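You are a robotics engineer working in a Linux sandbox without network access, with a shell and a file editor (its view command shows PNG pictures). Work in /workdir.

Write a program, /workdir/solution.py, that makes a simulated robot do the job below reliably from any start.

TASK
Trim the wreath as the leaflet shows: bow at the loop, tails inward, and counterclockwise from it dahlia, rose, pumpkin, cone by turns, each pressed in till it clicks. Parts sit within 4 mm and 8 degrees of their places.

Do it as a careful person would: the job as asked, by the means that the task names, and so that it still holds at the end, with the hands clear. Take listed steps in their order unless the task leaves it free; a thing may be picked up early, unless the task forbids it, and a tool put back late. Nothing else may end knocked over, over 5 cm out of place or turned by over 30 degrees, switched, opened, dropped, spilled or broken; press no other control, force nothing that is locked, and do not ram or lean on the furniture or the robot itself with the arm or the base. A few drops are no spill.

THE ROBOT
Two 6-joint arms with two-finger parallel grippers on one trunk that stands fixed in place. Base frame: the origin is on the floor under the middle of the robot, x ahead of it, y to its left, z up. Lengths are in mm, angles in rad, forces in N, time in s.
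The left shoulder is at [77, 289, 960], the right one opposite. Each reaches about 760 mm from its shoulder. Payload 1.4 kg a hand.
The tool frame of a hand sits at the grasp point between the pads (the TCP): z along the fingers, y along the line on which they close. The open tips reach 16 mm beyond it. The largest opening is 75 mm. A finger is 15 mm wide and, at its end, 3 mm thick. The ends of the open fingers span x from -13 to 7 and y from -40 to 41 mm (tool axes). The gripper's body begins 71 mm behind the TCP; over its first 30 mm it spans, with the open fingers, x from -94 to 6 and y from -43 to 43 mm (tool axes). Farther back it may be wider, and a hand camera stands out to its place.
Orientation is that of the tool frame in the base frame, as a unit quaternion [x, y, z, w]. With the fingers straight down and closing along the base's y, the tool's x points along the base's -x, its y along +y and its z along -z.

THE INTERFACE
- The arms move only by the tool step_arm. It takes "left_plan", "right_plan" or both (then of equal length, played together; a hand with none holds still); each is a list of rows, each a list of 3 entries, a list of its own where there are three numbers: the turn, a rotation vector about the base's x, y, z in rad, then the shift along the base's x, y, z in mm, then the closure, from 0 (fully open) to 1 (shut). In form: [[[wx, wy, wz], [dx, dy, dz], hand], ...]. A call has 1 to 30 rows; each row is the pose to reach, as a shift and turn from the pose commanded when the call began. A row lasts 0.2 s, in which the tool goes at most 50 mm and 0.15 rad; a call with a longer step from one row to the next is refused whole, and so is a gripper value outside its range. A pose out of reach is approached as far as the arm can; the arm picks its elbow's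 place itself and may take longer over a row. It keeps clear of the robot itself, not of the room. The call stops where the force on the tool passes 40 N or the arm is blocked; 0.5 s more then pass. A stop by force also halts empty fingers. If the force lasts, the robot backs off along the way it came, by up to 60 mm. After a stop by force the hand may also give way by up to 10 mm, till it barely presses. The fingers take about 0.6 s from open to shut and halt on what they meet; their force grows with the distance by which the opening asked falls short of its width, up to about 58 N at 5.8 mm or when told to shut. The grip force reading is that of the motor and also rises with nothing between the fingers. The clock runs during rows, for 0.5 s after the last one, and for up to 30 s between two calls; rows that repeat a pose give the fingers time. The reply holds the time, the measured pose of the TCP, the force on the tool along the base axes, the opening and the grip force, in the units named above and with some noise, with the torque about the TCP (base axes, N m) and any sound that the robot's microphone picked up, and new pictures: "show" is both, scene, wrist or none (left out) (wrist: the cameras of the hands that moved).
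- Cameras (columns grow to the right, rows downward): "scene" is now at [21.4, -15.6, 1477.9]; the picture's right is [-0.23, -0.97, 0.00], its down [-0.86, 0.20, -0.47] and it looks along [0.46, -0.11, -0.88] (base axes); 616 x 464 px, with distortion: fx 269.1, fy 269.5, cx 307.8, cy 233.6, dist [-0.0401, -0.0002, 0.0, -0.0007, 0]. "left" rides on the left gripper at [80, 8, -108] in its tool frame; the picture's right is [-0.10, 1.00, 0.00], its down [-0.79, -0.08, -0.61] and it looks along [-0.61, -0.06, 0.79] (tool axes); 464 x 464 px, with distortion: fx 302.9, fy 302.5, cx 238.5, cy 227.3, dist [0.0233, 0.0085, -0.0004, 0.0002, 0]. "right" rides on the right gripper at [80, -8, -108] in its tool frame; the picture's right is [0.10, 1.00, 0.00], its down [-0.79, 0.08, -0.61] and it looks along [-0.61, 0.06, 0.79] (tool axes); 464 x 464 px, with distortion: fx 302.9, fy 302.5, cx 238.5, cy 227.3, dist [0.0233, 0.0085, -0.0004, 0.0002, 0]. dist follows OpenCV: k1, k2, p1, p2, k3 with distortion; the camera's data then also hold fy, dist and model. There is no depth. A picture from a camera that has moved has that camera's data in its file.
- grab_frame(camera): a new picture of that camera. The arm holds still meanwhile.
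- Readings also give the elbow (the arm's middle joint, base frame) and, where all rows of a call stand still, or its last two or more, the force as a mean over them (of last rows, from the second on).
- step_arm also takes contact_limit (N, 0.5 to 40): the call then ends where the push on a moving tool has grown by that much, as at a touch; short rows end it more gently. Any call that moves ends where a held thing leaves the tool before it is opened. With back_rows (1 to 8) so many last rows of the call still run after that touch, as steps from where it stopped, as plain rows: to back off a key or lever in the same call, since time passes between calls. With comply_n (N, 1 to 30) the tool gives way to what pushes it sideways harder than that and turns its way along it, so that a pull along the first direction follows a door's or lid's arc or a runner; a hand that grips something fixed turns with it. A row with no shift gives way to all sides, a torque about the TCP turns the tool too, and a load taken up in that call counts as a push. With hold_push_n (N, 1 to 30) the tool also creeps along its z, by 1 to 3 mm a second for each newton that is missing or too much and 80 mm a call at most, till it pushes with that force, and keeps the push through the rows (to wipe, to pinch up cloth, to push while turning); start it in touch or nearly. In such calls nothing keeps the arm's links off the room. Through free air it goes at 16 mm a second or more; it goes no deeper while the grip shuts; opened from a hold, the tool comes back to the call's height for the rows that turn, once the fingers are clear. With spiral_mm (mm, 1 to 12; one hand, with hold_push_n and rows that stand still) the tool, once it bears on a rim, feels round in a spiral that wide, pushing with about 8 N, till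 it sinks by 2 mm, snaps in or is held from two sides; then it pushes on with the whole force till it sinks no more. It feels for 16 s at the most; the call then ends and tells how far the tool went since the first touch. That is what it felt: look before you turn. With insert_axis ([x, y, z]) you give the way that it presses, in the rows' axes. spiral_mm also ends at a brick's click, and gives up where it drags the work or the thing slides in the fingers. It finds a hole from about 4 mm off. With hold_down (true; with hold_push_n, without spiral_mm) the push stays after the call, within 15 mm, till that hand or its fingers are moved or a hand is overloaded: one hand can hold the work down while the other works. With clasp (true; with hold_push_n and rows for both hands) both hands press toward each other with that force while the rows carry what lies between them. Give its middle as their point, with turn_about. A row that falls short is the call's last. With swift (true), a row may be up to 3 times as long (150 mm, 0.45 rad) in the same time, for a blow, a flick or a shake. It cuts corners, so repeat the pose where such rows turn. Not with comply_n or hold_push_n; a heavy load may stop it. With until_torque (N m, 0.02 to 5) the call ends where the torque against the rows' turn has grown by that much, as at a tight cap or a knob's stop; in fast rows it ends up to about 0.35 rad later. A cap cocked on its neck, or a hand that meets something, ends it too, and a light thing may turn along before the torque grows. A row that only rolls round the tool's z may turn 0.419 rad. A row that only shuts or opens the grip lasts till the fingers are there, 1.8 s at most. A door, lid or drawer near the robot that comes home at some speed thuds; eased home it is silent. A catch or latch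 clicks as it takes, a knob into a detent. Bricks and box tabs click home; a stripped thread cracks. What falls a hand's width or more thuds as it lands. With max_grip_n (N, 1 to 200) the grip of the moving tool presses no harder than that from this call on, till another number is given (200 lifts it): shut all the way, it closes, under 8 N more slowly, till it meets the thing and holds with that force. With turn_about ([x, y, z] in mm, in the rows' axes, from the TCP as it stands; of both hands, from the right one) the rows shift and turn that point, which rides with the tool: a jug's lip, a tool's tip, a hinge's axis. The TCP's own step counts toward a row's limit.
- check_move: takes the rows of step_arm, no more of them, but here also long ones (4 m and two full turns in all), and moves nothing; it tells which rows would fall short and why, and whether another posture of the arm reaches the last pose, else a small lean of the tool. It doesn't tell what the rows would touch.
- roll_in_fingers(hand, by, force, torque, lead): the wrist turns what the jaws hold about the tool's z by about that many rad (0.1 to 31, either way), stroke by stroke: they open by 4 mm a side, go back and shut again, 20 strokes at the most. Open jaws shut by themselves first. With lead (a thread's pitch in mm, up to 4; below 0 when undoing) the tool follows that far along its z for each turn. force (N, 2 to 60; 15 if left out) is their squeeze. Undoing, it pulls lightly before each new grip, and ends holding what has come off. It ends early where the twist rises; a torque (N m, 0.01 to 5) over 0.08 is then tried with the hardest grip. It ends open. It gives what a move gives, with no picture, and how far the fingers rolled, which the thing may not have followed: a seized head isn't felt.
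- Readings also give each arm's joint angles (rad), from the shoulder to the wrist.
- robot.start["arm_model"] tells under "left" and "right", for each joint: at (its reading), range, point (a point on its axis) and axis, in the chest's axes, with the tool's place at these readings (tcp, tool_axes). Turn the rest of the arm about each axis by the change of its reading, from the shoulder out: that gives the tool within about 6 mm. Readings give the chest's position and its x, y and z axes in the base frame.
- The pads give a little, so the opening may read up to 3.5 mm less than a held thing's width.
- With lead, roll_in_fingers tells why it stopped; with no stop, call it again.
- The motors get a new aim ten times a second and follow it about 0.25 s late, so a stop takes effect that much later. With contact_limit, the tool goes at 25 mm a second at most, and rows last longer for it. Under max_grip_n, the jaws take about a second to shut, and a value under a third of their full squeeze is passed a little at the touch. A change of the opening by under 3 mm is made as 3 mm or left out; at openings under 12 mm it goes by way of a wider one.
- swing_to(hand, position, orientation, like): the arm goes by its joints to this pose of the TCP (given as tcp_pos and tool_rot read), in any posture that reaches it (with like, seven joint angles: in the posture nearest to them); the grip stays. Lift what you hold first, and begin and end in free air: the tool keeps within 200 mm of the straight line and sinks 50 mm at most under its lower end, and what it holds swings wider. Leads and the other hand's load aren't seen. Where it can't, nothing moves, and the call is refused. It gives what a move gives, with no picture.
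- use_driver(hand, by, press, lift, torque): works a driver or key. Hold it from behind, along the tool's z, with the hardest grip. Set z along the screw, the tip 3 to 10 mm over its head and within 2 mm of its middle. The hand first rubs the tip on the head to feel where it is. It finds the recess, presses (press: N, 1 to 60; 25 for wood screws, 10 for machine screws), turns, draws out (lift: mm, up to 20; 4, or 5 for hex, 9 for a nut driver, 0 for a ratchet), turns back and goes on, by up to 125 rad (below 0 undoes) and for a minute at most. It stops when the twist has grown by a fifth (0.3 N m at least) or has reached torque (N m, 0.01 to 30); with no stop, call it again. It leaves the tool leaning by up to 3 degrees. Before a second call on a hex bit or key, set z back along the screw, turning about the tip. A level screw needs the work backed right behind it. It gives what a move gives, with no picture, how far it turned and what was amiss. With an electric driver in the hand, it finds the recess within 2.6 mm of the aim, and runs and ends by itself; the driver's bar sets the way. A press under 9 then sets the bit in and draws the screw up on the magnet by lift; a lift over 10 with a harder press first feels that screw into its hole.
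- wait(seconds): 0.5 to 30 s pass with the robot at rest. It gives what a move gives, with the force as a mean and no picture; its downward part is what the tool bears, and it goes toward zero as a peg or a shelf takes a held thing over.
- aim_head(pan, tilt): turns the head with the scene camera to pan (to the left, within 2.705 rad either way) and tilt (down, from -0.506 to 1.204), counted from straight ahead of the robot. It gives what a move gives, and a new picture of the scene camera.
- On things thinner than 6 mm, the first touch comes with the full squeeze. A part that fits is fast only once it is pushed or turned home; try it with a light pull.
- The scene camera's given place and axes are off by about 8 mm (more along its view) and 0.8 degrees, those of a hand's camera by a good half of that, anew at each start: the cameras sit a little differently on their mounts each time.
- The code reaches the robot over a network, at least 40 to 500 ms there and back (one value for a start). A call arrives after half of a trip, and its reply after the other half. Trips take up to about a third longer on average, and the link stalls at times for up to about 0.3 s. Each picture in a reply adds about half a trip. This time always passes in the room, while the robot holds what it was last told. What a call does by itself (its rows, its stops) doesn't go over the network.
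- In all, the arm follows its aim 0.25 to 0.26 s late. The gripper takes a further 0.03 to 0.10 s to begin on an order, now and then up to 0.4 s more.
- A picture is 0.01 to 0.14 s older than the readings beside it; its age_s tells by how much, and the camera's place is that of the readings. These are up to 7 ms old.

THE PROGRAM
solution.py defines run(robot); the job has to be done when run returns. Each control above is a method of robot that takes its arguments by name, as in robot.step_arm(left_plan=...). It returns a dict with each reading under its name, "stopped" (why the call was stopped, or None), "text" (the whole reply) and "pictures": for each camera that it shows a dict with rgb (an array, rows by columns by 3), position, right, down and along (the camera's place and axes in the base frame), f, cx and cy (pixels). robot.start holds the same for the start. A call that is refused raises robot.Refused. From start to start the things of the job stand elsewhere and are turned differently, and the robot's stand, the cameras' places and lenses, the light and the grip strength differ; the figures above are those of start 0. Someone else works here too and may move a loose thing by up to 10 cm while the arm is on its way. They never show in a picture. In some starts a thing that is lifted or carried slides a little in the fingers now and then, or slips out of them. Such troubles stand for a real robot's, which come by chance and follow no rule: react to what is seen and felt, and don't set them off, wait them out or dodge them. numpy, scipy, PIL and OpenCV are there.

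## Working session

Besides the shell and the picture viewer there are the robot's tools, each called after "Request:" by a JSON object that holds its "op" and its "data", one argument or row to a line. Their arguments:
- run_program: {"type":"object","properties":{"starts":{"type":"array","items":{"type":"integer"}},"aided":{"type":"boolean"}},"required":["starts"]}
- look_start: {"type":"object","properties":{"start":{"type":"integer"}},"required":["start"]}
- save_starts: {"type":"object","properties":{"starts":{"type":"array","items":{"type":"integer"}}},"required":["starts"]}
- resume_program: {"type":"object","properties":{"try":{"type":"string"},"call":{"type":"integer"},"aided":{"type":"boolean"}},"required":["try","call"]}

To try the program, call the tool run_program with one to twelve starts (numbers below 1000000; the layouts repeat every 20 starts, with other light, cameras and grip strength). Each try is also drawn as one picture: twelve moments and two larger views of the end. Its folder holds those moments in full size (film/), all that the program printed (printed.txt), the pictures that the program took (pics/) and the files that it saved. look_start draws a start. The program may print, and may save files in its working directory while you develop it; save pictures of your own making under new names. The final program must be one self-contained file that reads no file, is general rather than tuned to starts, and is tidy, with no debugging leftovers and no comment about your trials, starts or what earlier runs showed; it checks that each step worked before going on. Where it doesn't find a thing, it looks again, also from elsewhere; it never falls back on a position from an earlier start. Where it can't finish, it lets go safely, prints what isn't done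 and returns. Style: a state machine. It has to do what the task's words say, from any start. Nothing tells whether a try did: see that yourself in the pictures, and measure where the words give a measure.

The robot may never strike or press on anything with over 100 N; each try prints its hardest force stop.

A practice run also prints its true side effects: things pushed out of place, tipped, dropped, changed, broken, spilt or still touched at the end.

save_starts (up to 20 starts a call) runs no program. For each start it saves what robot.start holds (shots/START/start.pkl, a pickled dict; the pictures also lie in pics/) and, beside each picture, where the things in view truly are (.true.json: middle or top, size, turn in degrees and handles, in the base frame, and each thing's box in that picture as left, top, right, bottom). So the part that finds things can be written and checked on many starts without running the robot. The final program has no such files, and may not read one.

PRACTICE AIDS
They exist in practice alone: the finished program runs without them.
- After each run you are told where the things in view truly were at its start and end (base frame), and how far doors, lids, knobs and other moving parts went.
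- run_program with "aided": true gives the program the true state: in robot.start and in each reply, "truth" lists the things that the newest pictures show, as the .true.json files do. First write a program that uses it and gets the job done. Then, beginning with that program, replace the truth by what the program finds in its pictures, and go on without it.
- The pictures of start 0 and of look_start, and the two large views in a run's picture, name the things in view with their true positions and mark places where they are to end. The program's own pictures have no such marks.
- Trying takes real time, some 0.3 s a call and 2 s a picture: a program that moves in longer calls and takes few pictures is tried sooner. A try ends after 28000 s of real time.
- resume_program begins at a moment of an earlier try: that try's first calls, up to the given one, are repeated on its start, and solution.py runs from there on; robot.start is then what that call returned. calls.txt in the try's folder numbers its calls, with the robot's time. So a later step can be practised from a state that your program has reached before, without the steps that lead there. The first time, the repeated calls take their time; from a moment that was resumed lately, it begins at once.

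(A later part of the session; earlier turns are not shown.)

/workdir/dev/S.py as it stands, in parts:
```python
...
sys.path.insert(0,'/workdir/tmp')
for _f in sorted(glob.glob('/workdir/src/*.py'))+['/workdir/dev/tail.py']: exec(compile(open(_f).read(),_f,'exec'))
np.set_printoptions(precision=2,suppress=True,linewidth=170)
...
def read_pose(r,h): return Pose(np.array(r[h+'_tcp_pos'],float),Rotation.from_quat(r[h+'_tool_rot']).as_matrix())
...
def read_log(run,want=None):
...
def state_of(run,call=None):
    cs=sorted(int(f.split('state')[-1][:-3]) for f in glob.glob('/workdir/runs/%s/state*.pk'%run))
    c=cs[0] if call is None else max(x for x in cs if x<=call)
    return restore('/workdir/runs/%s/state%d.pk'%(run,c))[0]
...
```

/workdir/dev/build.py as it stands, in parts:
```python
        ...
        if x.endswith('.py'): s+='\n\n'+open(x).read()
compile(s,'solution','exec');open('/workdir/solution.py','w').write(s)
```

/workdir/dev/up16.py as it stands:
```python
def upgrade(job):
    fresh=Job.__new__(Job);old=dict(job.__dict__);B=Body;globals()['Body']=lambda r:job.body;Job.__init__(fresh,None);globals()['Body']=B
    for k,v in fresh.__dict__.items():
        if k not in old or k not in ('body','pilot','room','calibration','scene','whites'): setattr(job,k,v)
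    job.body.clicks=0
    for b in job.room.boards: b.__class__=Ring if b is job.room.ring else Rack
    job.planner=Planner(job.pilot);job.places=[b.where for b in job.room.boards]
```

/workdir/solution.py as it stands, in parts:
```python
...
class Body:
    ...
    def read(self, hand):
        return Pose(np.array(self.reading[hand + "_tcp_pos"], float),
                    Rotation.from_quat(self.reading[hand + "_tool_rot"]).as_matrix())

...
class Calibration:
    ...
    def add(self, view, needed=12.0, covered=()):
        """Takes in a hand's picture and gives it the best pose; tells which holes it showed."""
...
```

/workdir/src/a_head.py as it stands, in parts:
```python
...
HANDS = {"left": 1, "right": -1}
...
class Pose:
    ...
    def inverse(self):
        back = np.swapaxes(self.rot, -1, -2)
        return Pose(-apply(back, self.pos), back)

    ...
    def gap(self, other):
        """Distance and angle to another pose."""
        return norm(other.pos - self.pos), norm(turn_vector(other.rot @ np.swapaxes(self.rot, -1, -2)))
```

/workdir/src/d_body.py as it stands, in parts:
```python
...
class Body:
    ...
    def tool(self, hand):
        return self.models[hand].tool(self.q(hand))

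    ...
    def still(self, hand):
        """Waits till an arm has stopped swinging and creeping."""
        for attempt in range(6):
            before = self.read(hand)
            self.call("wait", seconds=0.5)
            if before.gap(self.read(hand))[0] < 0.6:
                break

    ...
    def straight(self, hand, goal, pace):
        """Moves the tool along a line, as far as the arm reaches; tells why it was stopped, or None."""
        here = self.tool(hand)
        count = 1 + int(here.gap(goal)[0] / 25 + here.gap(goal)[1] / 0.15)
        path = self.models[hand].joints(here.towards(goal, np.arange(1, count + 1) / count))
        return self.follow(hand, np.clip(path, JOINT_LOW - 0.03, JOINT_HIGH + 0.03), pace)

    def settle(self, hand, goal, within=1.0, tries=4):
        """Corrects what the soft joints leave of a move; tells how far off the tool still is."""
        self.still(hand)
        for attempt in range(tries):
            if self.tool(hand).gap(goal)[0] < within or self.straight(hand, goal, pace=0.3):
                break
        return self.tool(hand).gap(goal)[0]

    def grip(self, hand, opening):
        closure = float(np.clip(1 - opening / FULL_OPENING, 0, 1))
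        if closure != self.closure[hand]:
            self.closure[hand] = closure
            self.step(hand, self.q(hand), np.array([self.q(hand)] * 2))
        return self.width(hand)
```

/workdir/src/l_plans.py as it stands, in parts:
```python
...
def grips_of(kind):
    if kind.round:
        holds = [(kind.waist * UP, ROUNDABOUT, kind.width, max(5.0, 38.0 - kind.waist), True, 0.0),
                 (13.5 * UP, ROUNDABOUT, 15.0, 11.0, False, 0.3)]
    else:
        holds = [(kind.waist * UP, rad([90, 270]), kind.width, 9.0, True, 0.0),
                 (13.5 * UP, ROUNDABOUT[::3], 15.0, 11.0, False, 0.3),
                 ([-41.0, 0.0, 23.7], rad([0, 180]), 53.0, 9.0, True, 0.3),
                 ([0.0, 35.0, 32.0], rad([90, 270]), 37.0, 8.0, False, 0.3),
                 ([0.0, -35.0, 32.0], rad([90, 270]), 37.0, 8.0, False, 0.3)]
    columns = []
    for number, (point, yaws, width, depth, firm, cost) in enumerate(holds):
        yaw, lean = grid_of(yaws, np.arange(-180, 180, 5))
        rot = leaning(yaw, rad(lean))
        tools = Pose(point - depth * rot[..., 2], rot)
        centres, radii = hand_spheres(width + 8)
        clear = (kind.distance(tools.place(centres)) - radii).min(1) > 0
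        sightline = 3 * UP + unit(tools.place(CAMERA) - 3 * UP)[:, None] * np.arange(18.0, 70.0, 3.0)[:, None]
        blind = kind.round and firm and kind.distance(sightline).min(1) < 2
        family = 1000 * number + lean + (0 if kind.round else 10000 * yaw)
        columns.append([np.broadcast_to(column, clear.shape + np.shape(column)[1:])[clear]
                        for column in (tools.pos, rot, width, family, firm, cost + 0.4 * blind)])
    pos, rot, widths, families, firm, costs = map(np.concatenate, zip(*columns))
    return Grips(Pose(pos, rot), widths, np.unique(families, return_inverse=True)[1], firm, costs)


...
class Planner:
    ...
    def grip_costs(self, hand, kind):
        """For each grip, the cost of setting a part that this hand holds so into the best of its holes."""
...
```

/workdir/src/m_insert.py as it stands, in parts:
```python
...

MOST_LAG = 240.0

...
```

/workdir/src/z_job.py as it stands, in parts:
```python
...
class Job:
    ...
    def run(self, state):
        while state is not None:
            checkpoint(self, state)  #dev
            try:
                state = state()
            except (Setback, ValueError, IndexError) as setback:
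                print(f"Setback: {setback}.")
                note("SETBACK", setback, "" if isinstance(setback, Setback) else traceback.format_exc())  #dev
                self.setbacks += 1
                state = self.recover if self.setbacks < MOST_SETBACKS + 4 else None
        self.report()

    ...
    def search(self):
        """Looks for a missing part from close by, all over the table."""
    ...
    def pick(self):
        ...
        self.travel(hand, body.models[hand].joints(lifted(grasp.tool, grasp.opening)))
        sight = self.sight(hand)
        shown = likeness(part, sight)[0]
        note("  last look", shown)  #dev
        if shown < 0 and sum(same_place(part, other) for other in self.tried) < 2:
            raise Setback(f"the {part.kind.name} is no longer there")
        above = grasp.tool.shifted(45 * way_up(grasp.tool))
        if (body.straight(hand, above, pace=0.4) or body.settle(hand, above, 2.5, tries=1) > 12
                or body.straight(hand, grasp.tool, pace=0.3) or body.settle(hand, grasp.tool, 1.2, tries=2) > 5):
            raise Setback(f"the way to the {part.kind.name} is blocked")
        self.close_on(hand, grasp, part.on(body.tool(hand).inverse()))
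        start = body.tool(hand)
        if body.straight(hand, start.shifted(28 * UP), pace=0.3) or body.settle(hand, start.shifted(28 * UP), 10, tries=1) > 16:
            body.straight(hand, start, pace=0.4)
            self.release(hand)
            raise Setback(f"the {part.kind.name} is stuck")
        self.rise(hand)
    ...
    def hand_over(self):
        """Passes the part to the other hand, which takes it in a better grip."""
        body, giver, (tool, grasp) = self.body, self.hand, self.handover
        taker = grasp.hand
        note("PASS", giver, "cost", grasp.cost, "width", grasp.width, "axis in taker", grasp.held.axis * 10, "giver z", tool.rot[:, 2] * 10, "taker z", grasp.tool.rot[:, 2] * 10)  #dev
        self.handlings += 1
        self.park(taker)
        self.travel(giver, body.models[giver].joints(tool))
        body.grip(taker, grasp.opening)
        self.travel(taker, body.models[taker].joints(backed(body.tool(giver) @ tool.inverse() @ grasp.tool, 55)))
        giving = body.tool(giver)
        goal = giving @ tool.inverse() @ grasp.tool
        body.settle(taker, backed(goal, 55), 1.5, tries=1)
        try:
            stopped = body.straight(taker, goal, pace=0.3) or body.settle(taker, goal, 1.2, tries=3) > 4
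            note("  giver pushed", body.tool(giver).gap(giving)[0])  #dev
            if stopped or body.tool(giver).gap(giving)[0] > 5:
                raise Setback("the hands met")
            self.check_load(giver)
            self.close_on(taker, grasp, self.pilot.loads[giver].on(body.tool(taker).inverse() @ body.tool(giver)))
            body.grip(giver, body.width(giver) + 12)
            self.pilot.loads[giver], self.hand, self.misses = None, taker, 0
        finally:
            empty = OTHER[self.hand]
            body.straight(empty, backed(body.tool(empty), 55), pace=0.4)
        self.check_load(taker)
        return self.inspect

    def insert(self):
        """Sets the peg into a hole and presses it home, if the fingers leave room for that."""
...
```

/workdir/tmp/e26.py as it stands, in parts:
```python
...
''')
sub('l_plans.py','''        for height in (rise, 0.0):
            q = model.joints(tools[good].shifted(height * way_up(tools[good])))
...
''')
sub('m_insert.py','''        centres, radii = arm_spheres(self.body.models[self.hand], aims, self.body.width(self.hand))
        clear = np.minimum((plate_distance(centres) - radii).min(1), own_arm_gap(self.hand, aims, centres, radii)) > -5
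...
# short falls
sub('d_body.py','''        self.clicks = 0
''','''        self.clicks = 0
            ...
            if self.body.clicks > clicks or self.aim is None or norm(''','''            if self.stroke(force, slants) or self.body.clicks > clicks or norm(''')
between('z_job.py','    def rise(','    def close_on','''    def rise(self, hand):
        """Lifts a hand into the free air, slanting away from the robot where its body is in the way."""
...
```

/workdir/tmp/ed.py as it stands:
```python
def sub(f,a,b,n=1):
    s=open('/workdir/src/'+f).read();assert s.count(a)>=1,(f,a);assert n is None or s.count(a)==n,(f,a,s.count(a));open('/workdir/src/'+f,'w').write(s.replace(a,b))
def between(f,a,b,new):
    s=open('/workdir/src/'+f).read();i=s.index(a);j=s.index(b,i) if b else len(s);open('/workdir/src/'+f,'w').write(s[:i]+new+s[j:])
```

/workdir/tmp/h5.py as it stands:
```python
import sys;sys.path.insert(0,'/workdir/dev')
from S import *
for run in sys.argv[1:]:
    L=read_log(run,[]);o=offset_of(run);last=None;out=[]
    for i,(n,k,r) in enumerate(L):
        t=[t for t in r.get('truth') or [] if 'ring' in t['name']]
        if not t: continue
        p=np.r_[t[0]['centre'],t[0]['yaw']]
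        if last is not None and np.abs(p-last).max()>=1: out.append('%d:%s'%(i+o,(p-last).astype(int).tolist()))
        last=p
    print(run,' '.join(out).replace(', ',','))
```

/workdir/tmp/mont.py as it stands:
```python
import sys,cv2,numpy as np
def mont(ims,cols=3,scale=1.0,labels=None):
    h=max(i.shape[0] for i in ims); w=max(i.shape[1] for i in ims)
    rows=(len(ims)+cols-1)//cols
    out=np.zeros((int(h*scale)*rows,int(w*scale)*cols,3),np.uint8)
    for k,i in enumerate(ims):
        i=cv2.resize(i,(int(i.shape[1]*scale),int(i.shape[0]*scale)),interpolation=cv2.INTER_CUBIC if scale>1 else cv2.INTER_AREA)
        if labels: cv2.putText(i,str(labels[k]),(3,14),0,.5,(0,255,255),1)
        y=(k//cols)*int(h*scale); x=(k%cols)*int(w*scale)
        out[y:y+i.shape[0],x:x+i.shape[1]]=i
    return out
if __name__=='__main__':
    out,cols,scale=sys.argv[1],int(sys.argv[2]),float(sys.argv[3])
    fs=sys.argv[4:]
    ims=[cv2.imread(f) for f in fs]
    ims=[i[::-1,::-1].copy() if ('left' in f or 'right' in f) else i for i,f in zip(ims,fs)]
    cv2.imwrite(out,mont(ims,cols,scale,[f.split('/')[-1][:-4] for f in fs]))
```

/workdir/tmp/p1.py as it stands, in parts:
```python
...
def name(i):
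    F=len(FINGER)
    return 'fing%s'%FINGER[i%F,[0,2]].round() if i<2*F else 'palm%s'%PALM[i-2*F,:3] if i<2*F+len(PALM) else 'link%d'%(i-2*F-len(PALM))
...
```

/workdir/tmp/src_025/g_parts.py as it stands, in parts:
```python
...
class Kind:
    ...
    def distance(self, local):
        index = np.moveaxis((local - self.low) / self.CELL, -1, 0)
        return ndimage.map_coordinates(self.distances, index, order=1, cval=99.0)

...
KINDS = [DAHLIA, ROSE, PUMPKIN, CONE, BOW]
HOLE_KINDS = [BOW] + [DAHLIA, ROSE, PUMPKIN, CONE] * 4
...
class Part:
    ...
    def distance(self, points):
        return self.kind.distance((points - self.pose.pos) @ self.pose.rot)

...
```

```bash
cd /workdir; python3 - <<'EOF'
import sys;sys.path.insert(0,'tmp')
from ed import sub
sub('l_plans.py','kind.distance(sightline).min(1) < 2','kind.distance(sightline).min(1) < kind.head[0].rough')
EOF
cat > tmp/t2.py <<'EOF'
import sys;sys.path.insert(0,'/workdir/dev')
from S import *
# best seat cost per hole, neighbours of earlier kinds filled
for run in sys.argv[1:]:
    job=state_of(run);pl=job.planner;out=[]
    for hole,kind in enumerate(HOLE_KINDS):
        pl.loose=[];pl.filled={h for h,k in enumerate(HOLE_KINDS) if KINDS.index(k)<=KINDS.index(kind) and h!=hole}
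        out.append(min(pl.grip_costs(h,kind).min() for h in HANDS))
    print(run,job.room.ring.where[:2].round(),np.array(out).round(1),flush=True)
EOF
(python3 tmp/t2.py 025_start12 021_start14 024_start6 025_start0 024_start17 021_start3 021_start1 021_start8 021_start10 021_start13 > tmp/a.txt 2>&1 &) ; python3 tmp/t2.py 024_start2 024_start5 024_start7 024_start11 025_start4 025_start9 025_start15 025_start16 025_start18 025_start19; sleep 5; cat tmp/a.txt
```

```text
024_start2 [412.   7.] [0.5 0.2 0.  0.1 0.  0.2 0.  0.1 0.  0.2 0.  0.1 0.  0.2 0.  0.1 0. ]
024_start5 [458.   9.] [1.2 0.3 0.1 0.1 0.  0.2 0.  0.1 0.  0.2 0.  0.1 0.  0.2 0.  0.1 0. ]
024_start7 [489.  69.] [1.2 0.2 0.  0.1 0.  0.2 0.1 0.1 0.  0.2 0.  0.1 0.  0.2 0.1 0.1 0.1]
024_start11 [401.  77.] [0.2 0.2 0.  0.1 0.  0.2 0.1 0.1 0.  0.2 0.1 0.1 0.  0.2 0.  0.1 0. ]
025_start4 [469. -37.] [0.4 0.2 0.  0.1 0.  0.2 0.  0.1 0.  0.2 0.  0.1 0.  0.2 0.  0.1 0.1]
025_start9 [498. -18.] [1.2 0.3 0.1 0.1 0.  0.2 0.1 0.1 0.  0.2 0.  0.1 0.  0.2 0.  0.1 0.1]
025_start15 [468.  35.] [1.2 0.2 0.  0.1 0.  0.2 0.1 0.1 0.  0.2 0.  0.1 0.  0.2 0.  0.1 0.1]
025_start16 [522.  64.] [1.2 0.3 0.1 0.1 0.  0.2 0.1 0.1 0.  0.2 0.  0.1 0.  0.2 0.1 0.1 0.1]
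025_start18 [475.  67.] [0.7 0.2 0.  0.1 0.  0.2 0.1 0.1 0.  0.2 0.  0.1 0.  0.2 0.  0.1 0.1]
025_start19 [510.  45.] [0.1 0.2 0.  0.1 0.  0.2 0.1 0.3 0.3 0.3 0.1 0.2 0.  0.2 0.  0.1 0. ]
025_start12 [412.  76.] [0.1 0.2 0.  0.1 0.  0.2 0.1 0.1 0.  0.2 0.1 0.1 0.  0.2 0.  0.1 0. ]
021_start14 [418.  69.] [0.3 0.2 0.  0.1 0.  0.2 0.1 0.1 0.  0.2 0.  0.1 0.  0.2 0.  0.1 0. ]
024_start6 [400.  -3.] [0.3 0.2 0.  0.1 0.  0.2 0.  0.1 0.  0.2 0.1 0.1 0.  0.2 0.  0.1 0. ]
025_start0 [407. -74.] [0.2 0.2 0.1 0.1 0.  0.2 0.  0.1 0.  0.2 0.1 0.1 0.  0.2 0.  0.1 0. ]
024_start17 [433.  24.] [0.4 0.2 0.  0.1 0.  0.2 0.  0.1 0.  0.2 0.  0.1 0.  0.2 0.  0.1 0. ]
021_start3 [414.  24.] [0.4 0.2 0.  0.1 0.  0.2 0.1 0.1 0.  0.2 0.  0.1 0.  0.2 0.  0.1 0. ]
021_start1 [453.  32.] [0.7 0.2 0.  0.1 0.  0.2 0.1 0.1 0.  0.2 0.  0.1 0.  0.2 0.  0.1 0. ]
021_start8 [474. -62.] [1.2 0.3 0.1 0.1 0.  0.2 0.  0.1 0.  0.2 0.  0.1 0.  0.2 0.  0.1 0.1]
021_start10 [486. -29.] [1.2 0.3 0.1 0.1 0.  0.2 0.  0.1 0.  0.2 0.  0.1 0.  0.2 0.  0.1 0.1]
021_start13 [515. -34.] [1.2 0.3 0.1 0.1 0.  0.2 0.1 0.1 0.  0.2 0.  0.1 0.  0.2 0.  0.1 0.1]
```

```bash
cd /workdir; for r in 16 12 25 33; do echo "=== $r"; grep -n -B12 "SETBACK the way to" runs/025_start$r/dev.txt | cut -c1-210 | head -16; done
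```

```text
=== 16
126-   #116 wait {'seconds': 0.5}
127-   #117 wait {'seconds': 0.5}
128-   #118 wait {'seconds': 0.5}
129-   #119 grab_frame {'camera': 'left'}
130-  last look 410.91
131-   #120 l  5 [ 16.4  -2.7 -46.1] -> [737.8 455.  826.8] F [-3.4 -0.4  0. ] w 65.9 0.0 t 187.9 
132-   #121 wait {'seconds': 0.5}
133-   #122 l  1 [-2.1 -0.3 -6.5] -> [736.8 454.  821.9] F [-0.2 -0.8 -0.4] w 65.9 0.1 t 189.7 
134-   #123 l  6 [  9.8   4.1 -44.5] -> [745.2 456.9 775.1] F [-0.9  0.5  0.7] w 65.9 0.0 t 191.5 
135-   #124 wait {'seconds': 0.5}
136-   #125 l  1 [1.5 1.  2.1] -> [748.  459.  778.8] F [ 0.9  0.3 -0.2] w 65.9 0.0 t 193.3 
137-   #126 l  1 [-1.4 -0.7 -1.4] -> [743.2 458.  770. ] F [-3.3 -1.1  0.2] w 65.9 0.0 t 194.1 
138:SETBACK the way to the dahlia is blocked 
=== 12
1001-   #792 r  2 [0. 0. 0.] -> [ 655.1 -206.3  867.6] F [-0.7 -1.1  1.4] w 60.8 0.0 t 1448.5 
1002-   #793 r  8 [ 51.  -30.4  -5.2] -> [ 706.7 -235.8  867.8] F [-0.8 -0.6  0.2] w 60.8 0.1 t 1451.2 
1003-   #794 wait {'seconds': 0.5}
1004-   #795 wait {'seconds': 0.5}
1005-   #796 grab_frame {'camera': 'right'}
1006-  last look 1888.30
1007-   #797 r  4 [  5.1  -0.2 -49.3] -> [ 711.3 -235.9  819.3] F [-2.1 -0.3  0.8] w 60.8 0.0 t 1456.1 
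1008-   #798 wait {'seconds': 0.5}
1009-   #799 r  4 [  6.1   2.6 -45.4] -> [ 717.2 -234.8  772.2] F [-3.2  0.6  0.3] w 60.8 0.0 t 1459.1 
1010-   #800 wait {'seconds': 0.5}
1011-   #801 r  1 [0.1 3.4 1.8] -> [ 719.3 -232.5  775.6] F [ 3.5  0.2 -1.3] w 60.8 0.1 t 1461.5 
1012-   #802 r  1 [-2.   1.2 -1.3] -> [ 715.  -232.3  768.8] F [-3.   0.2  0.2] w 60.8 0.1 t 1462.7 
1013:SETBACK the way to the pumpkin is blocked 
=== 25
1377-   #1102 l  21 [  2.1 232.3 -19.5] -> [631.7 371.  839.5] F [-1.8  0.4  0. ] w 26.0 0.1 t 1738.6 
1378-   #1103 wait {'seconds': 0.5}
1379-   #1104 wait {'seconds': 0.5}
1380-   #1105 grab_frame {'camera': 'left'}
1381-  last look 1699.34
1382-   #1106 l  6 [ 26.6  11.2 -48.1] -> [657.1 382.1 795.5] F [-1.3 -0.7  1. ] w 26.0 0.1 t 1742.8 
1383-   #1107 wait {'seconds': 0.5}
1384-   #1108 l  1 [ 1.3  0.1 -4. ] -> [660.7 382.7 793.5] F [-0.8  0.4  0.5] w 26.0 0.1 t 1744.7 
1385-   #1109 l  8 [ 18.6   7.2 -40.6] -> [679.5 392.5 756. ] F [-0.4  0.   0.6] w 26.0 0.1 t 1746.9 
1386-   #1110 wait {'seconds': 0.5}
1387-   #1111 l  1 [-0.5 -2.5 -3.3] -> [681.6 391.1 751.4] F [-2.7 -0.3  1.1] w 26.0 0.3 t 1748.8 
1388-   #1112 l  1 [-2.1 -2.8  1.5] -> [676.5 387.8 748.6] F [-0.9 -0.4 -0.1] w 26.0 0.1 t 1749.7 
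1389:SETBACK the way to the cone is blocked 
=== 33
456-   #370 l  7 [  19.1 -118.1  -62.6] -> [731.3 263.2 873.5] F [-3.   0.2  0.7] w 57.7 0.0 t 632.5 
457-   #371 wait {'seconds': 0.5}
458-   #372 wait {'seconds': 0.5}
459-   #373 wait {'seconds': 0.5}
460-   #374 grab_frame {'camera': 'left'}
461-  last look 975.50
462-   #375 l  3 [  3.6  -1.4 -32. ] -> [733.8 260.4 841.3] F [-2.4  0.6  0.1] w 57.7 0.0 t 637.6 
463-   #376 wait {'seconds': 0.5}
464-   #377 l  5 [  9.3   1.6 -43.6] -> [742.2 261.5 796.6] F [-2.1 -0.2  0.6] w 57.7 0.0 t 640.5 
465-   #378 wait {'seconds': 0.5}
466-   #379 l  1 [1.  1.9 1. ] -> [744.6 261.8 799.5] F [ 1.3  1.  -0.4] w 57.7 0.0 t 642.7 
467-   #380 l  1 [-1.4  1.7 -1.6] -> [741.2 263.7 789.5] F [ 1.5  0.6 -0.3] w 57.7 0.1 t 643.6 
468:SETBACK the way to the rose is blocked 
```

```bash
cd /workdir; cat > tmp/t3.py <<'EOF'
import sys;sys.path.insert(0,'/workdir/dev')
from S import *
for a in sys.argv[1:]:
    run,c0,c1,h=a.split(':');L=read_log(run,());print(run)
    for i in range(int(c0),int(c1)+1):
        n,k,r=L[i]
        if h+'_tcp_pos' in r: print(' ',i,n[:4],np.array(k[h+'_plan'][-1][1]) if h+'_plan' in k else '',np.array(r[h+'_tcp_pos']),(1000*inverse(h,read_pose(r,h))).round(),np.array(r[h+'_wrist_force']))
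EOF
python3 tmp/t3.py 025_start16:122:128:left 025_start12:799:804:right 025_start25:1109:1114:left 025_start33:377:382:left
```

```text
025_start16
  122 step [-2.09 -0.3  -6.46] [736.8 454.  821.9] [-233. 1206.  904.  -18. 1525.  -35.] [-0.2 -0.8 -0.4]
  123 step [  9.79   4.14 -44.5 ] [745.2 456.9 775.1] [-232. 1367.  760.  -24. 1532.  -33.] [-0.9  0.5  0.7]
  124 wait  [745.2 456.9 775.3] [-232. 1367.  760.  -23. 1532.  -33.] [-1.1  0.   0.1]
  125 step [1.46 0.96 2.1 ] [748.  459.  778.8] [-233. 1371.  748.  -30. 1539.  -29.] [ 0.9  0.3 -0.2]
  126 step [-1.45 -0.7  -1.4 ] [743.2 458.  770. ] [-233. 1371.  768.  -30. 1538.  -32.] [-3.3 -1.1  0.2]
  127 wait  [744.  457.7 772. ] [-232. 1372.  759.  -21. 1539.  -30.] [-0.1  0.  -0.7]
  128 step [-24.88  -4.89  98.45] [721.1 452.5 868.1] [-233. 1054. 1005.   45. 1538.  -32.] [ 0.5  0.6 -0.8]
025_start12
  799 step [  6.09   2.63 -45.43] [ 717.2 -234.8  772.2] [  46. 1257.  879.  159. 1295. -252.] [-3.2  0.6  0.3]
  800 wait  [ 717.2 -234.7  772.5] [  46. 1256.  879.  159. 1295. -252.] [-1.5 -0.1  0.5]
  801 step [0.1  3.37 1.77] [ 719.3 -232.5  775.6] [  51. 1256.  870.  160. 1301. -249.] [ 3.5  0.2 -1.3]
  802 step [-2.01  1.17 -1.33] [ 715.  -232.3  768.8] [  50. 1261.  879.  165. 1296. -247.] [-3.   0.2  0.2]
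  803 wait  [ 715.8 -231.1  770.6] [  52. 1258.  879.  162. 1297. -245.] [-0.3  1.4  0.4]
  804 step [-10.91  -5.08  91.89] [ 704.8 -234.   857.6] [  47. 1069.  894.  346. 1289. -250.] [ 0.1 -0.5  0.6]
025_start25
  1109 step [ 18.6    7.17 -40.62] [679.5 392.5 756. ] [-195. 1273.  794.  638. 1654. 1729.] [-0.4  0.   0.6]
  1110 wait  [679.7 393.  756.2] [-196. 1271.  798.  632. 1653. 1728.] [-0.6  0.1  0.2]
  1111 step [-0.49 -2.54 -3.32] [681.6 391.1 751.4] [-191. 1284.  793.  620. 1658. 1736.] [-2.7 -0.3  1.1]
  1112 step [-2.07 -2.8   1.48] [676.5 387.8 748.6] [-190. 1285.  792.  645. 1649. 1729.] [-0.9 -0.4 -0.1]
  1113 wait  [676.5 387.9 748.7] [-190. 1283.  796.  642. 1651. 1729.] [-0.3  0.2  0.3]
  1114 step [-49.09 -19.35  94.76] [627.3 368.1 840.9] [-172.  875. 1212.  638. 1651. 1740.] [ 0.4  0.9 -0.4]
025_start33
  377 step [  9.27   1.59 -43.64] [742.2 261.5 796.6] [  77. 1260.  825.  108. 1656.    2.] [-2.1 -0.2  0.6]
  378 wait  [742.2 261.5 796.9] [  77. 1260.  825.  109. 1656.    2.] [-1.1 -0.1 -0.8]
  379 step [1.03 1.95 0.96] [744.6 261.8 799.5] [  77. 1266.  807.  115. 1659.    2.] [ 1.3  1.  -0.4]
  380 step [-1.36  1.69 -1.64] [741.2 263.7 789.5] [  75. 1269.  835.   93. 1661.    4.] [ 1.5  0.6 -0.3]
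  381 wait  [741.2 263.7 789.3] [  75. 1271.  831.   97. 1661.    4.] [0.7 0.1 0. ]
  382 step [-13.74  -0.83  79.3 ] [728.7 262.5 869.3] [  79. 1072.  903.  219. 1664.    6.] [ 0.5 -0.2  0.1]
```

```bash
cd /workdir; python3 - <<'EOF'
import sys;sys.path.insert(0,'tmp')
from ed import sub,between
between('d_body.py','    def settle(','    def grip','''    def settle(self, hand, goal, within, tries):
        """Corrects what the soft joints leave of a move, less strictly each time; tells how far off the tool still is."""
        self.still(hand)
        for attempt in range(tries):
            if self.tool(hand).gap(goal)[0] < within * (1 + 0.5 * attempt) or self.straight(hand, goal, pace=0.3):
                break
        return self.tool(hand).gap(goal)[0]

''')
sub('z_job.py','body.settle(hand, grasp.tool, 1.2, tries=2) > 5','body.settle(hand, grasp.tool, 1.2, tries=5) > 6')
EOF
for r in 19 30; do echo "=== $r"; grep -n -B22 "SETBACK the fingers missed" runs/025_start$r/dev.txt | grep -v wait | cut -c1-230 | head -24; done; echo; grep -n -B14 "SETBACK the hands met" runs/025_start33/dev.txt | grep -v wait| cut -c1-230; grep -n -B12 -A6 "#988 " runs/025_start19/dev.txt | grep -v wait| cut -c1-260
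```

```text
=== 19
173-   #149 r  20 [167.2   3.8  72. ] -> [ 426.2 -301.1  930.5] F [ 1.9  0.7 -0.2] w 74.7 0.0 t 268.4 
174-   #150 r  8 [-149.1   35.9  -66.1] -> [ 278.5 -265.   862.6] F [ 1.1 -0.1  0.3] w 74.7 0.0 t 270.8 
177-   #153 grab_frame {'camera': 'right'}
178-EXAMINE dahlia right [ 291.3 -285.2  769.6] tilt 0.01 score 862.99 head 0.52 stem 32.49 true ([282.0, -279.0, 762.0], 0, -89.0)
179-== pick #153 t 273.20 cpu 18 mb 213 11:51:40
180-GRASP right cost 0.26 [ 289.6 -287.3  777.1] z [ 2.2  2.6 -9.4] open 66.00 axis in hand [-3.4  0.  -9.4]
181-   #154 r  2 [0. 0. 0.] -> [ 278.  -264.7  862.5] F [-0.3  0.2  0.2] w 65.5 0.1 t 275.8 
182-   #155 r  20 [ 38.5 126.5 177.1] -> [ 314.8 -136.2 1039. ] F [ 0.4 -0.1 -0.6] w 65.5 0.0 t 280.6 
183-   #156 r  9 [ -40.2 -143.4 -190.9] -> [ 276.2 -279.6  850.6] F [ 0.3 -0.4  0.3] w 65.5 0.2 t 283.1 
186-   #159 grab_frame {'camera': 'right'}
187-  last look 866.18
188-   #160 r  3 [ -0.   -2.7 -32. ] -> [ 275.6 -284.1  818.8] F [-0.2 -0.4  0.9] w 65.5 0.0 t 287.3 
190-   #162 r  6 [  0.2   1.7 -44.9] -> [ 275.9 -282.8  774.3] F [-0.4  0.   0.8] w 65.5 0.1 t 290.5 
192-   #164 r  1 [-0.3  1.1 -0.4] -> [ 275.7 -281.9  773.2] F [-0.8 -0.6  0.2] w 65.5 0.0 t 292.6 
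193-   #165 r  2 [0. 0. 0.] -> [ 275.2 -282.1  773. ] F [-0.3 -1.   0.4] w 0.0 39.2 t 294.2 
194-   #166 r  2 [0. 0. 0.] -> [ 275.2 -282.1  773. ] F [ 0.5 -0.1 -0.5] w 65.5 0.1 t 295.7 
195:SETBACK the fingers missed the dahlia 
=== 30
1145-   #911 r  8 [ 21.7 185.8  31.5] -> [ 526.3 -215.7  883.6] F [-0.5 -0.6 -0.2] w 74.4 0.1 t 1494.8 
1146-   #912 r  15 [  16.3 -133.9  -15.3] -> [ 544.2 -348.8  875.1] F [-0.6 -1.  -0.1] w 74.4 0.1 t 1498.4 
1147-   #913 r  3 [-20.1  12.4 -24.9] -> [ 523.4 -338.4  847.2] F [-0.3  0.1  0. ] w 74.4 0.1 t 1499.7 
1150-   #916 grab_frame {'camera': 'right'}
1151-EXAMINE cone right [ 540.1 -389.   757.1] tilt 83.74 score 1509.75 head 0.45 stem 20.53 true ([375.0, -265.0, 781.0], 0, -90.0)
1152-== pick #916 t 1502.00 cpu 79 mb 213 12:28:50
1153-GRASP right cost 2.23 [ 564.8 -391.3  764.4] z [ 3.2 -0.3 -9.5] open 26.00 axis in hand [ 9.1 -0.  -4.2]
1154-   #917 r  2 [0. 0. 0.] -> [ 523.  -338.5  847.3] F [ 0.  -0.2 -0.6] w 25.9 0.0 t 1504.9 
1155-   #918 r  14 [ 89.9 146.4 315.9] -> [ 613.4 -192.7 1162.8] F [2.  0.9 2.4] w 25.9 0.0 t 1508.7 
1156-   #919 r  12 [ -36.6 -201.5 -311.3] -> [ 579.6 -391.   855.4] F [-0.6  0.4  0.2] w 25.9 0.0 t 1511.7 
1159-   #922 grab_frame {'camera': 'right'}
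1160-  last look 2131.08
1161-   #923 r  4 [ -3.2  -4.4 -46.8] -> [ 575.3 -395.7  808.3] F [-1.8  1.  -0.2] w 25.9 0.0 t 1515.7 
1163-   #925 r  4 [  1.   -0.1 -44.9] -> [ 577.1 -395.8  764.3] F [0.6 0.2 0.2] w 25.9 0.1 t 1518.3 
1165-   #927 r  2 [0. 0. 0.] -> [ 577.6 -396.5  762. ] F [-0.1  0.1  0.9] w 5.2 55.8 t 1520.7 
1166-   #928 r  2 [0. 0. 0.] -> [ 577.1 -395.8  761.9] F [0.3 0.4 0.3] w 26.3 0.1 t 1521.9 
1167:SETBACK the fingers missed the cone 

1808-   #1444 l  2 [0. 0. 0.] -> [ 484.6  299.5 1260.9] F [-0.3 -0.1 -0.6] w 55.1 0.1 t 2411.3 
1809-   #1445 l  25 [ -29.7 -285.9 -296.3] -> [454.1  14.8 967. ] F [-2.7  0.6 -0.6] w 55.1 0.0 t 2417.0 
1813-   #1449 l  1 [ 0.  -2.5 -3. ] -> [454.9  12.5 963.8] F [-1.4  0.8 -0.1] w 55.1 0.1 t 2421.6 
1814-   #1450 l  7 [-18.8 -40.7 -31.3] -> [435.2 -29.3 928. ] F [ 0.5  0.7 -0.6] w 55.1 0.0 t 2423.7 
1816-   #1452 l  1 [1.1 1.3 4.7] -> [435.6 -28.5 931.4] F [0.5 0.3 0.8] w 55.1 0.0 t 2425.7 
1817-   #1453 l  1 [1.1 1.1 1.1] -> [436.5 -27.9 934.9] F [ 1.9 -1.4 -0.8] w 55.1 0.0 t 2426.6 
1818-   #1454 l  1 [ 0.7  1.1 -2.4] -> [436.2 -28.9 936.9] F [ 2.  -0.7  0.1] w 55.1 0.1 t 2427.6 
1819-  giver pushed 0.14
1820-   #1455 l  6 [18.2 40.4 31.8] -> [455.6  12.2 969.1] F [-1.6  0.4  0.6] w 55.1 0.1 t 2429.5 
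1821:SETBACK the hands met 
1222-   #980 grab_frame {'camera': 'right'}
1223-  holes [12 11 21 23] True moved [-0.8 -1.2  0. ] slid 0.30 stems 40.80 40.36
1224-   #981 r  4 [33.1 41.5 -8. ] -> [583.9 128.4 862.5] F [-1.9 -1.5  0. ] w 40.7 49.5 t 1667.0 
1226-   #983 r  7 [  9.5  23.5 -65.8] -> [596.6 154.8 799.8] F [ 1.4  1.5 -1.5] w 40.7 49.8 t 1670.4 
1227-   #984 r  4 [ -3.9  -2.9 -11.2] -> [592.3 151.6 785.6] F [-0.7 -0.2  0.4] w 40.7 50.3 t 1671.9 
1228-   #985 r  8 [-13.3 -11.5 -36.4] -> [593.  152.6 780.6] F [1.4 1.1 1. ] w 40.7 49.7 t 1674.2 
1229-  partly [-0.   0.4 -4.4] [1.4 1.1 1. ]
1230-   #986 r  14 [ -6.6  -5.3 -18. ] -> [592.  150.4 771.5] F [-0.2  0.9  3.1] w 40.7 49.5 t 1677.8 
1231-PECK [-0.8 -0.6  0.5] [ -1.   -2.3 -13.7] surface 0.00 [-0.2  0.9  3.1]
1232-   #987 r  8 [19.6 15.2 38.9] -> [592.6 151.7 773.2] F [-0.6 -1.5  0.3] w 40.7 49.8 t 1680.1 
1233-  lowered [ -0.2  -0.5 -11.8] of 14.00
1234:   #988 r  24 [0. 0. 0.] -> [587.9 148.9 767.1] F [-0.6 -0.1  0.2] w 40.7 50.0 t 1683.7 ['stopped in row 15 (right hand): the arm was blocked (hand on something outside); the commanded pose is now the measured one']
1235-PRESS 22.00 slant 0.15 lag 232.79 [ -4.9  -4.2 -18.3] [-0.6 -0.1  0.2]
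1236-   #989 r  2 [5.  2.9 4. ] -> [595.4 153.5 776.8] F [ 1.2  2.  -0.4] w 40.7 49.9 t 1684.8 
1237-SET 11 pecks 1 room 9.90 tip [ 2.1  1.9 -8.2]
1238-   #990 r  2 [0. 0. 0.] -> [594.8 152.6 774.7] F [ 1.1 -0.3 -0.2] w 50.0 0.1 t 1686.2 
1239-   #991 r  9 [-14.1 -18.8  87.8] -> [576.  130.5 850.6] F [-2.1 -1.2 -0.8] w 50.0 0.0 t 1688.7 
1240-   #992 r  2 [0. 0. 0.] -> [576.  130.8 852.9] F [-0.3  0.2  0. ] w 74.7 0.1 t 1690.0 
```

```bash
cd /workdir; python3 - <<'EOF'
import sys;sys.path.insert(0,'tmp')
from ed import sub,between
sub('m_insert.py','MOST_LAG = 240.0','MOST_LAG = 230.0')
sub('z_job.py','body.settle(taker, goal, 1.2, tries=3) > 4','body.settle(taker, goal, 1.1, tries=5) > 4')
sub('z_job.py','except (Setback, ValueError, IndexError) as setback','except (Setback, ValueError, IndexError, cv2.error) as setback')
EOF
cp solution.py tmp/solution_025dev.py; python3 dev/build.py final; wc solution.py; python3 - <<'EOF'
import ast,re,collections
s=open('/workdir/solution.py').read();t=ast.parse(s)
words=collections.Counter(re.findall(r'[A-Za-z_]\w*',re.sub(r'""".*?"""','',s,flags=re.S)))
for n in ast.walk(t):
    if isinstance(n,(ast.FunctionDef,ast.ClassDef)) and words[n.name]<2 and not n.name.startswith('__'): print('unused def',n.name)
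    if isinstance(n,ast.FunctionDef):
        st={};ld=set()
        for m in ast.walk(n):
            if isinstance(m,ast.Name):
                (ld.add(m.id) if isinstance(m.ctx,ast.Load) else st.setdefault(m.id,m.lineno))
        for a in n.args.args: st.setdefault(a.arg,n.lineno)
        u=[k for k in st if k not in ld and k not in('self','_','attempt')]
        if u: print(n.name,'unused',u)
for n in t.body:
    if isinstance(n,ast.Assign):
        for m in ast.walk(n.targets[0]):
            if isinstance(m,ast.Name) and words[m.id]<2: print('unused const',m.id)
attrs=collections.Counter(m.attr for m in ast.walk(t) if isinstance(m,ast.Attribute) and isinstance(m.ctx,ast.Load))
print('stored only',{m.attr for m in ast.walk(t) if isinstance(m,ast.Attribute) and isinstance(m.ctx,ast.Store) and m.attr not in attrs})
print(collections.Counter(len(l)//5*5 for l in s.splitlines() if len(l)>115))
EOF
grep -c "BOARD MOVED" runs/02[145]_start*/dev.txt | grep -v ":0"; python3 -m pyflakes solution.py 2>&1 | head
```

```text
  2419  14010 120088 solution.py
close_views unused ['more']
unused def place_doubt
inspect unused ['score']
insert unused ['cost']
stored only set()
Counter({120: 36, 115: 30, 125: 6, 130: 5})
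runs/021_start14/dev.txt:1
runs/024_start0/dev.txt:8
runs/024_start16/dev.txt:1
runs/025_start12/dev.txt:1
runs/025_start16/dev.txt:1
python3.13: No module named pyflakes
```

```bash
cd /workdir; cat runs/02[45]_start*/dev.txt | grep "^INSPECT" | python3 -c "
import sys,re
import numpy as np
R=[(float(re.search(r'score (\S+)',l)[1]),l) for l in sys.stdin]
R.sort();print(len(R),np.percentile([r[0] for r in R],[0,1,5,25,50]))
for s,l in R[:8]: print(l[:200].strip())
"; grep -h -B1 -A1 "BOARD MOVED" runs/025_start1[26]/dev.txt runs/024_start16/dev.txt runs/021_start14/dev.txt | cut -c1-150; cat runs/02[45]_start*/dev.txt | grep SETBACK | sed -E 's/(dahlia|rose|pumpkin|cone|bow)/X/; s/left|right/H/' | sort | uniq -c | sort -rn
```

```text
693 [-233.49   492.018  688.738  940.57  1073.34 ]
INSPECT left w 41.90 middle [-0.7  0.5  1.4] axis [-5.4 -1.2 -8.3] tip moved [ 3.5  5.5 -3.9] score -233.49 head 0.25 stem 9.77 doubt 3.55 1.78
INSPECT left w 41.80 middle [1.4 2.7 1.5] axis [-6.1 -1.5 -7.8] tip moved [ 5.1  3.4 -2.3] score -25.16 head 0.15 stem 17.85 doubt 2.63 1.68
INSPECT left w 41.70 middle [1.6 1.1 0.6] axis [-6.4 -1.8 -7.5] tip moved [ 1.4 -0.3 -2.2] score -9.30 head 0.13 stem 18.45 doubt 2.69 1.52
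INSPECT right w 45.80 middle [-0.5  0.1  6.1] axis [ 2.2 -0.8  9.7] tip moved [ 1.   2.5 -1.1] score 446.99 head 0.44 stem 35.92 doubt 1.95 1.56
INSPECT right w 41.10 middle [-1.  -0.2  1.7] axis [ 2.4 -2.7 -9.3] tip moved [ 0.1  0.3 -0.3] score 467.99 head 0.42 stem 79.33 doubt 1.10 0.79
INSPECT right w 41.10 middle [-1.2 -0.3  1.9] axis [ 2.4 -2.6 -9.3] tip moved [ 3.8  1.1 -1.8] score 482.80 head 0.41 stem 49.45 doubt 1.55 1.03
INSPECT left w 44.00 middle [-1.4  0.2  6.6] axis [ 0.1  0.3 10. ] tip moved [-0.5 -0.7 -1.2] score 484.98 head 0.39 stem 24.80 doubt 1.77 1.73
INSPECT left w 37.30 middle [-2.7 -1.3  4.1] axis [ 8.2  0.9 -5.7] tip moved [-0.4 -5.2  1.1] score 492.63 head 0.15 stem 63.90 doubt 1.61 1.61
   #954 grab_frame {'camera': 'scene'}
BOARD MOVED [ 20.  -12.7  -0.1]
== inspect #954 t 1734.40 cpu 100 mb 213 12:34:16
--
   #1216 grab_frame {'camera': 'scene'}
BOARD MOVED [-7.4 -5.4 -0. ]
spots [([623.0, 384.0], 0.92), ([314.0, 422.0], 0.69), ([593.0, 56.0], 0.42), ([561.0, 127.0], 0.33)]
--
   #1065 grab_frame {'camera': 'scene'}
BOARD MOVED [ -8.1 -36.   -0.4]
== inspect #1065 t 1809.00 cpu 189 mb 214 10:29:07
--
   #1223 grab_frame {'camera': 'scene'}
BOARD MOVED [6.7 7.4 0. ]
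     59 SETBACK the X is out of reach 
     39 SETBACK the ring's holes aren't where they were 
     28 SETBACK no X is where one seemed to be 
     20 SETBACK cannot reshape array of size 0 into shape (0,newaxis,3) Traceback (most recent call last):
     10 SETBACK the way to the X is blocked 
      9 SETBACK the X didn't find its hole 
      7 SETBACK the X has slid in the fingers 
      6 SETBACK the X is stuck 
      6 SETBACK the X is no longer there 
      4 SETBACK the fingers missed the X 
      4 SETBACK the H hand didn't get through 
      1 SETBACK the hands met 
      1 SETBACK the X has slipped out of the fingers 
      1 SETBACK the H hand didn't get to its rest 
      1 SETBACK a part lies beyond the cameras' reach 
```

```bash
cd /workdir; awk 'length>120 && !/#dev$/ {print FILENAME":"FNR": "$0}' src/*.py
```

```text
src/d_body.py:125:         """Corrects what the soft joints leave of a move, less strictly each time; tells how far off the tool still is."""
src/e_boards.py:135:         """The indices of the holes, apart from the covered ones, that a hand's picture surely shows, and their pixels."""
src/e_boards.py:173:                 expected, slopes, wobble = (a[indices].reshape(2 * len(indices), -1) for a in self._expect(view, fingertips))
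src/g_parts.py:67: ROSE = Kind("rose", 37.0, 38.0, [turned("pale", 3.0, (26, 7), (28, 12), (32, 17), (39, 20), (44, 15), (47, 8))], [SEPALS])
src/g_parts.py:68: PUMPKIN = Kind("pumpkin", 35.0, 41.0, [turned("orange", 0.8, (20, 9), (21.5, 14), (24, 18), (29, 21), (35, 22), (41, 20.5),
src/g_parts.py:70: CONE = Kind("cone", 42.0, 41.0, [turned("brown", 2.0, (21, 9), (27, 16), (36, 19.5), (48, 19), (58, 15), (66, 9), (70, 3))])
src/h_space.py:42:     centres = [flange, motor, wrist, elbow, (shoulder + elbow) / 2] + [wrist + s * (elbow - wrist) for s in (.25, .5, .75)]
src/h_space.py:65:     body = np.minimum(box_distance(centres - PLATE_MIDDLE, PLATE_HALF), box_distance(centres - TRUNK_MIDDLE, TRUNK_HALF))
src/h_space.py:68:     return np.minimum((body - radii).min(-1), sphere_gaps(tool.place(PALM[:, :3]), PALM[:, 3], foot, np.array([72.0, 72.0, 60.0])))
src/i_pilot.py:44:         needed = np.minimum.reduce([room[0] - 2 + 40 * along, room[-1] - 2 + 40 * along[::-1], np.full(len(room), margin)])
src/i_pilot.py:63:                 if self.air(hand, stop) > min(margin, self.air(hand, branch[-1])) and self._free(hand, branch[-1], stop, margin):
src/j_sight.py:109:         change = np.lib.stride_tricks.sliding_window_view(profiles, len(kernel), 1) @ (-2 * kernel / np.abs(kernel).sum())
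src/j_sight.py:171:             slopes[:, :3], slopes[:, 3:6], slopes[:, own] = np.cross(points - moved.middle, outwards), outwards, outwards
src/j_sight.py:236:         windows = np.lib.stride_tricks.sliding_window_view(votes[layer] * np.float32(weight / len(points)), cells.shape[:3])
src/j_sight.py:262:             consider(Part(kind, Pose(lift(places[0, :2], TABLE_Z), rots[0])), spread(0.004, [6.0, 6.0, 0.7]), favour=1.15)
src/k_eyes.py:8:         shown = view.inside(view.project(points), 3) & ((view.camera == "scene") | in_open_view(view.pose.local(points)))
src/k_eyes.py:48:                 seen = sum(worth * in_open_view(cameras.local(board.holes())).sum(1) for board, worth in ((rack, 1.3), (ring, 0.3)))
src/k_eyes.py:57:     for share, ahead in ((0.8, -170), (0.8, 0), (0.8, 170), (0.4, 200), (0.4, 0), (0.4, -170), (0, -170), (0, 0), (0, 170)):
src/k_eyes.py:90:     """Joint angles from which the other hand's camera sees the stem of what this hand holds from a new side, or None."""
src/k_eyes.py:102:     lines = (stem[:, None] + directions[best, None, None] * np.arange(6.0, 100.0, 6.0)[:, None]).reshape(len(best), -1, 3)
src/k_eyes.py:120:     gaps = np.minimum(sphere_gaps(lines, np.zeros(lines.shape[1]), centres, radii), parts_distance(planner.placed(), lines).min(1))
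src/k_spot.py:55:         free &= (np.abs(y) > LEAFLET_WIDTH / 2 + 14) | (x < -6 - back * rays[..., 2] * LEAFLET_RISE[0] / LEAFLET_RISE[2])
src/l_plans.py:54:     """The direction in which a hand rises: a little back if it leans far, and along its fingers' faces if it is empty."""
src/l_plans.py:135:             fixed = np.minimum(room_distance(self.room, centres), np.inf if height else table_distance(self.room, centres))
src/l_plans.py:146:         nearness = norm(ring.holes()[:, :2] - arm_base(OTHER[hand])[:2]) - norm(ring.holes()[:, :2] - arm_base(hand)[:2])
src/l_plans.py:151:         return self.pose_costs(hand, tools.shifted(5 * UP), widths + 8, 92.0) + min(better_left, 0.5) + awkward + cramped
src/l_plans.py:156:         lowest = -6 * np.abs(tools.rot[..., 2, 0]) - (widths / 2 + 2.5) * np.abs(tools.rot[..., 2, 1]) + 16 * tools.rot[..., 2, 2]
src/l_plans.py:165:             np.minimum.at(best, grips.families[grips.firm], self.seat_costs(hand, hole, tools, grips.widths[grips.firm]))
src/l_plans.py:176:             costs = self.seat_costs(hand, hole, tools, self.body.width(hand)) + (0 if held.kind.round else 200 * yaws ** 2)
src/l_plans.py:196:         skews, rolls, shorts = (([0], [0], [0.0, 3.5, 7.0]) if upright else (range(-90, 91, 15), [0], [0.0, 3.5, 8.0]) if kind.round
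src/l_plans.py:246:             gaps[index] = np.minimum(gaps[index], sphere_gaps(centres, radii, *map(np.float32, hand_spheres(width + mine))))
src/l_plans.py:265:                 yield givers[which[i]], Grasp(taker, takers[i], width + 14, width, grips.held(held.kind, index[i]), costs[i])
src/z_job.py:138:         if body.straight(hand, start.shifted(28 * UP), pace=0.3) or body.settle(hand, start.shifted(28 * UP), 10, tries=1) > 16:
src/z_job.py:210:         self.travel(hand, hole_view(self.planner, hand, Pose(ring.holes()[hole] - rot @ held.pose.pos, rot), ring.holes()[hole]))
src/z_job.py:361:         return seek_part(part.kind, sights, lift(part.middle[:2], 774.0), [24.0, 24.0, 21.0], self.planner.sockets(), expected)
src/z_job.py:384:             if tool.gap(goal)[0] < 4 or self.body.straight(hand, goal.shifted([ahead, 0.0, 0.0]), pace=0.4) != FELL_SHORT:
```

```bash
cd /workdir; grep -c SETBACK runs/025_start*/dev.txt | tr '\n' ' '; cat runs/025_start*/dev.txt | grep SETBACK | sed -E 's/(dahlia|rose|pumpkin|cone|bow)/X/; s/left|right/H/' | sort | uniq -c | sort -rn; grep -n "score -[0-9]" runs/025*/dev.txt runs/024*/dev.txt | grep INSPECT | cut -c1-150; grep -n "SETBACK.*\(stuck\|aren't\|slid\|slipped\|didn't get\|didn't find\)" runs/025*/dev.txt | cut -c1-120; python3 tmp/h5.py 025_start16 025_start12 | cut -c1-400
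```

```text
runs/025_start0/dev.txt:3 runs/025_start12/dev.txt:20 runs/025_start15/dev.txt:0 runs/025_start16/dev.txt:1 runs/025_start18/dev.txt:8 runs/025_start19/dev.txt:1 runs/025_start25/dev.txt:10 runs/025_start30/dev.txt:2 runs/025_start33/dev.txt:5 runs/025_start34/dev.txt:0 runs/025_start4/dev.txt:0 runs/025_start9/dev.txt:7      14 SETBACK the X is out of reach 
     14 SETBACK cannot reshape array of size 0 into shape (0,newaxis,3) Traceback (most recent call last):
     12 SETBACK no X is where one seemed to be 
      5 SETBACK the X didn't find its hole 
      4 SETBACK the way to the X is blocked 
      2 SETBACK the fingers missed the X 
      2 SETBACK the X is no longer there 
      1 SETBACK the ring's holes aren't where they were 
      1 SETBACK the hands met 
      1 SETBACK the X has slid in the fingers 
      1 SETBACK a part lies beyond the cameras' reach 
runs/024_start0/dev.txt:1430:INSPECT left w 41.90 middle [-0.7  0.5  1.4] axis [-5.4 -1.2 -8.3] tip moved [ 3.5  5.5 -3.9] score -233.49 head 0.25 ste
runs/024_start0/dev.txt:1435:INSPECT left w 41.80 middle [1.4 2.7 1.5] axis [-6.1 -1.5 -7.8] tip moved [ 5.1  3.4 -2.3] score -25.16 head 0.15 stem 17
runs/024_start0/dev.txt:1440:INSPECT left w 41.70 middle [1.6 1.1 0.6] axis [-6.4 -1.8 -7.5] tip moved [ 1.4 -0.3 -2.2] score -9.30 head 0.13 stem 18.
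runs/025_start12/dev.txt:1204:SETBACK the ring's holes aren't where they were 
runs/025_start12/dev.txt:1833:SETBACK the cone has slid in the fingers 
runs/025_start18/dev.txt:207:SETBACK the dahlia didn't find its hole 
runs/025_start18/dev.txt:298:SETBACK the dahlia didn't find its hole 
runs/025_start30/dev.txt:1738:SETBACK the bow didn't find its hole 
runs/025_start33/dev.txt:1646:SETBACK the cone didn't find its hole 
runs/025_start33/dev.txt:1741:SETBACK the cone didn't find its hole 
025_start16 188:[-1,0,0,0] 247:[1,-1,0,0] 329:[0,0,0,1] 331:[0,-1,0,0] 390:[-1,0,0,0] 395:[-1,0,0,0] 508:[0,1,0,0] 624:[-1,0,0,0] 756:[-1,1,0,0] 875:[-2,-3,0,0] 878:[-1,0,0,0] 999:[-2,-1,0,-1] 1004:[-1,0,0,0] 1062:[-1,-3,0,2] 1063:[-1,0,0,0] 1133:[0,1,0,0] 1134:[0,0,0,-1] 1205:[0,-1,0,0] 1206:[-1,-1,0,0] 1208:[-1,-1,0,0] 1209:[-1,0,0,-1] 1264:[0,0,0,1] 1265:[0,0,0,-1] 1266:[0,0,0,1] 1387:[0,1,0,0]
025_start12 144:[0,0,0,-1] 199:[0,0,0,1] 322:[0,0,0,-1] 704:[0,1,0,0] 892:[-1,-1,0,1] 900:[20,-11,0,-4] 1441:[-2,-2,0,0] 1444:[0,-1,0,0]
```

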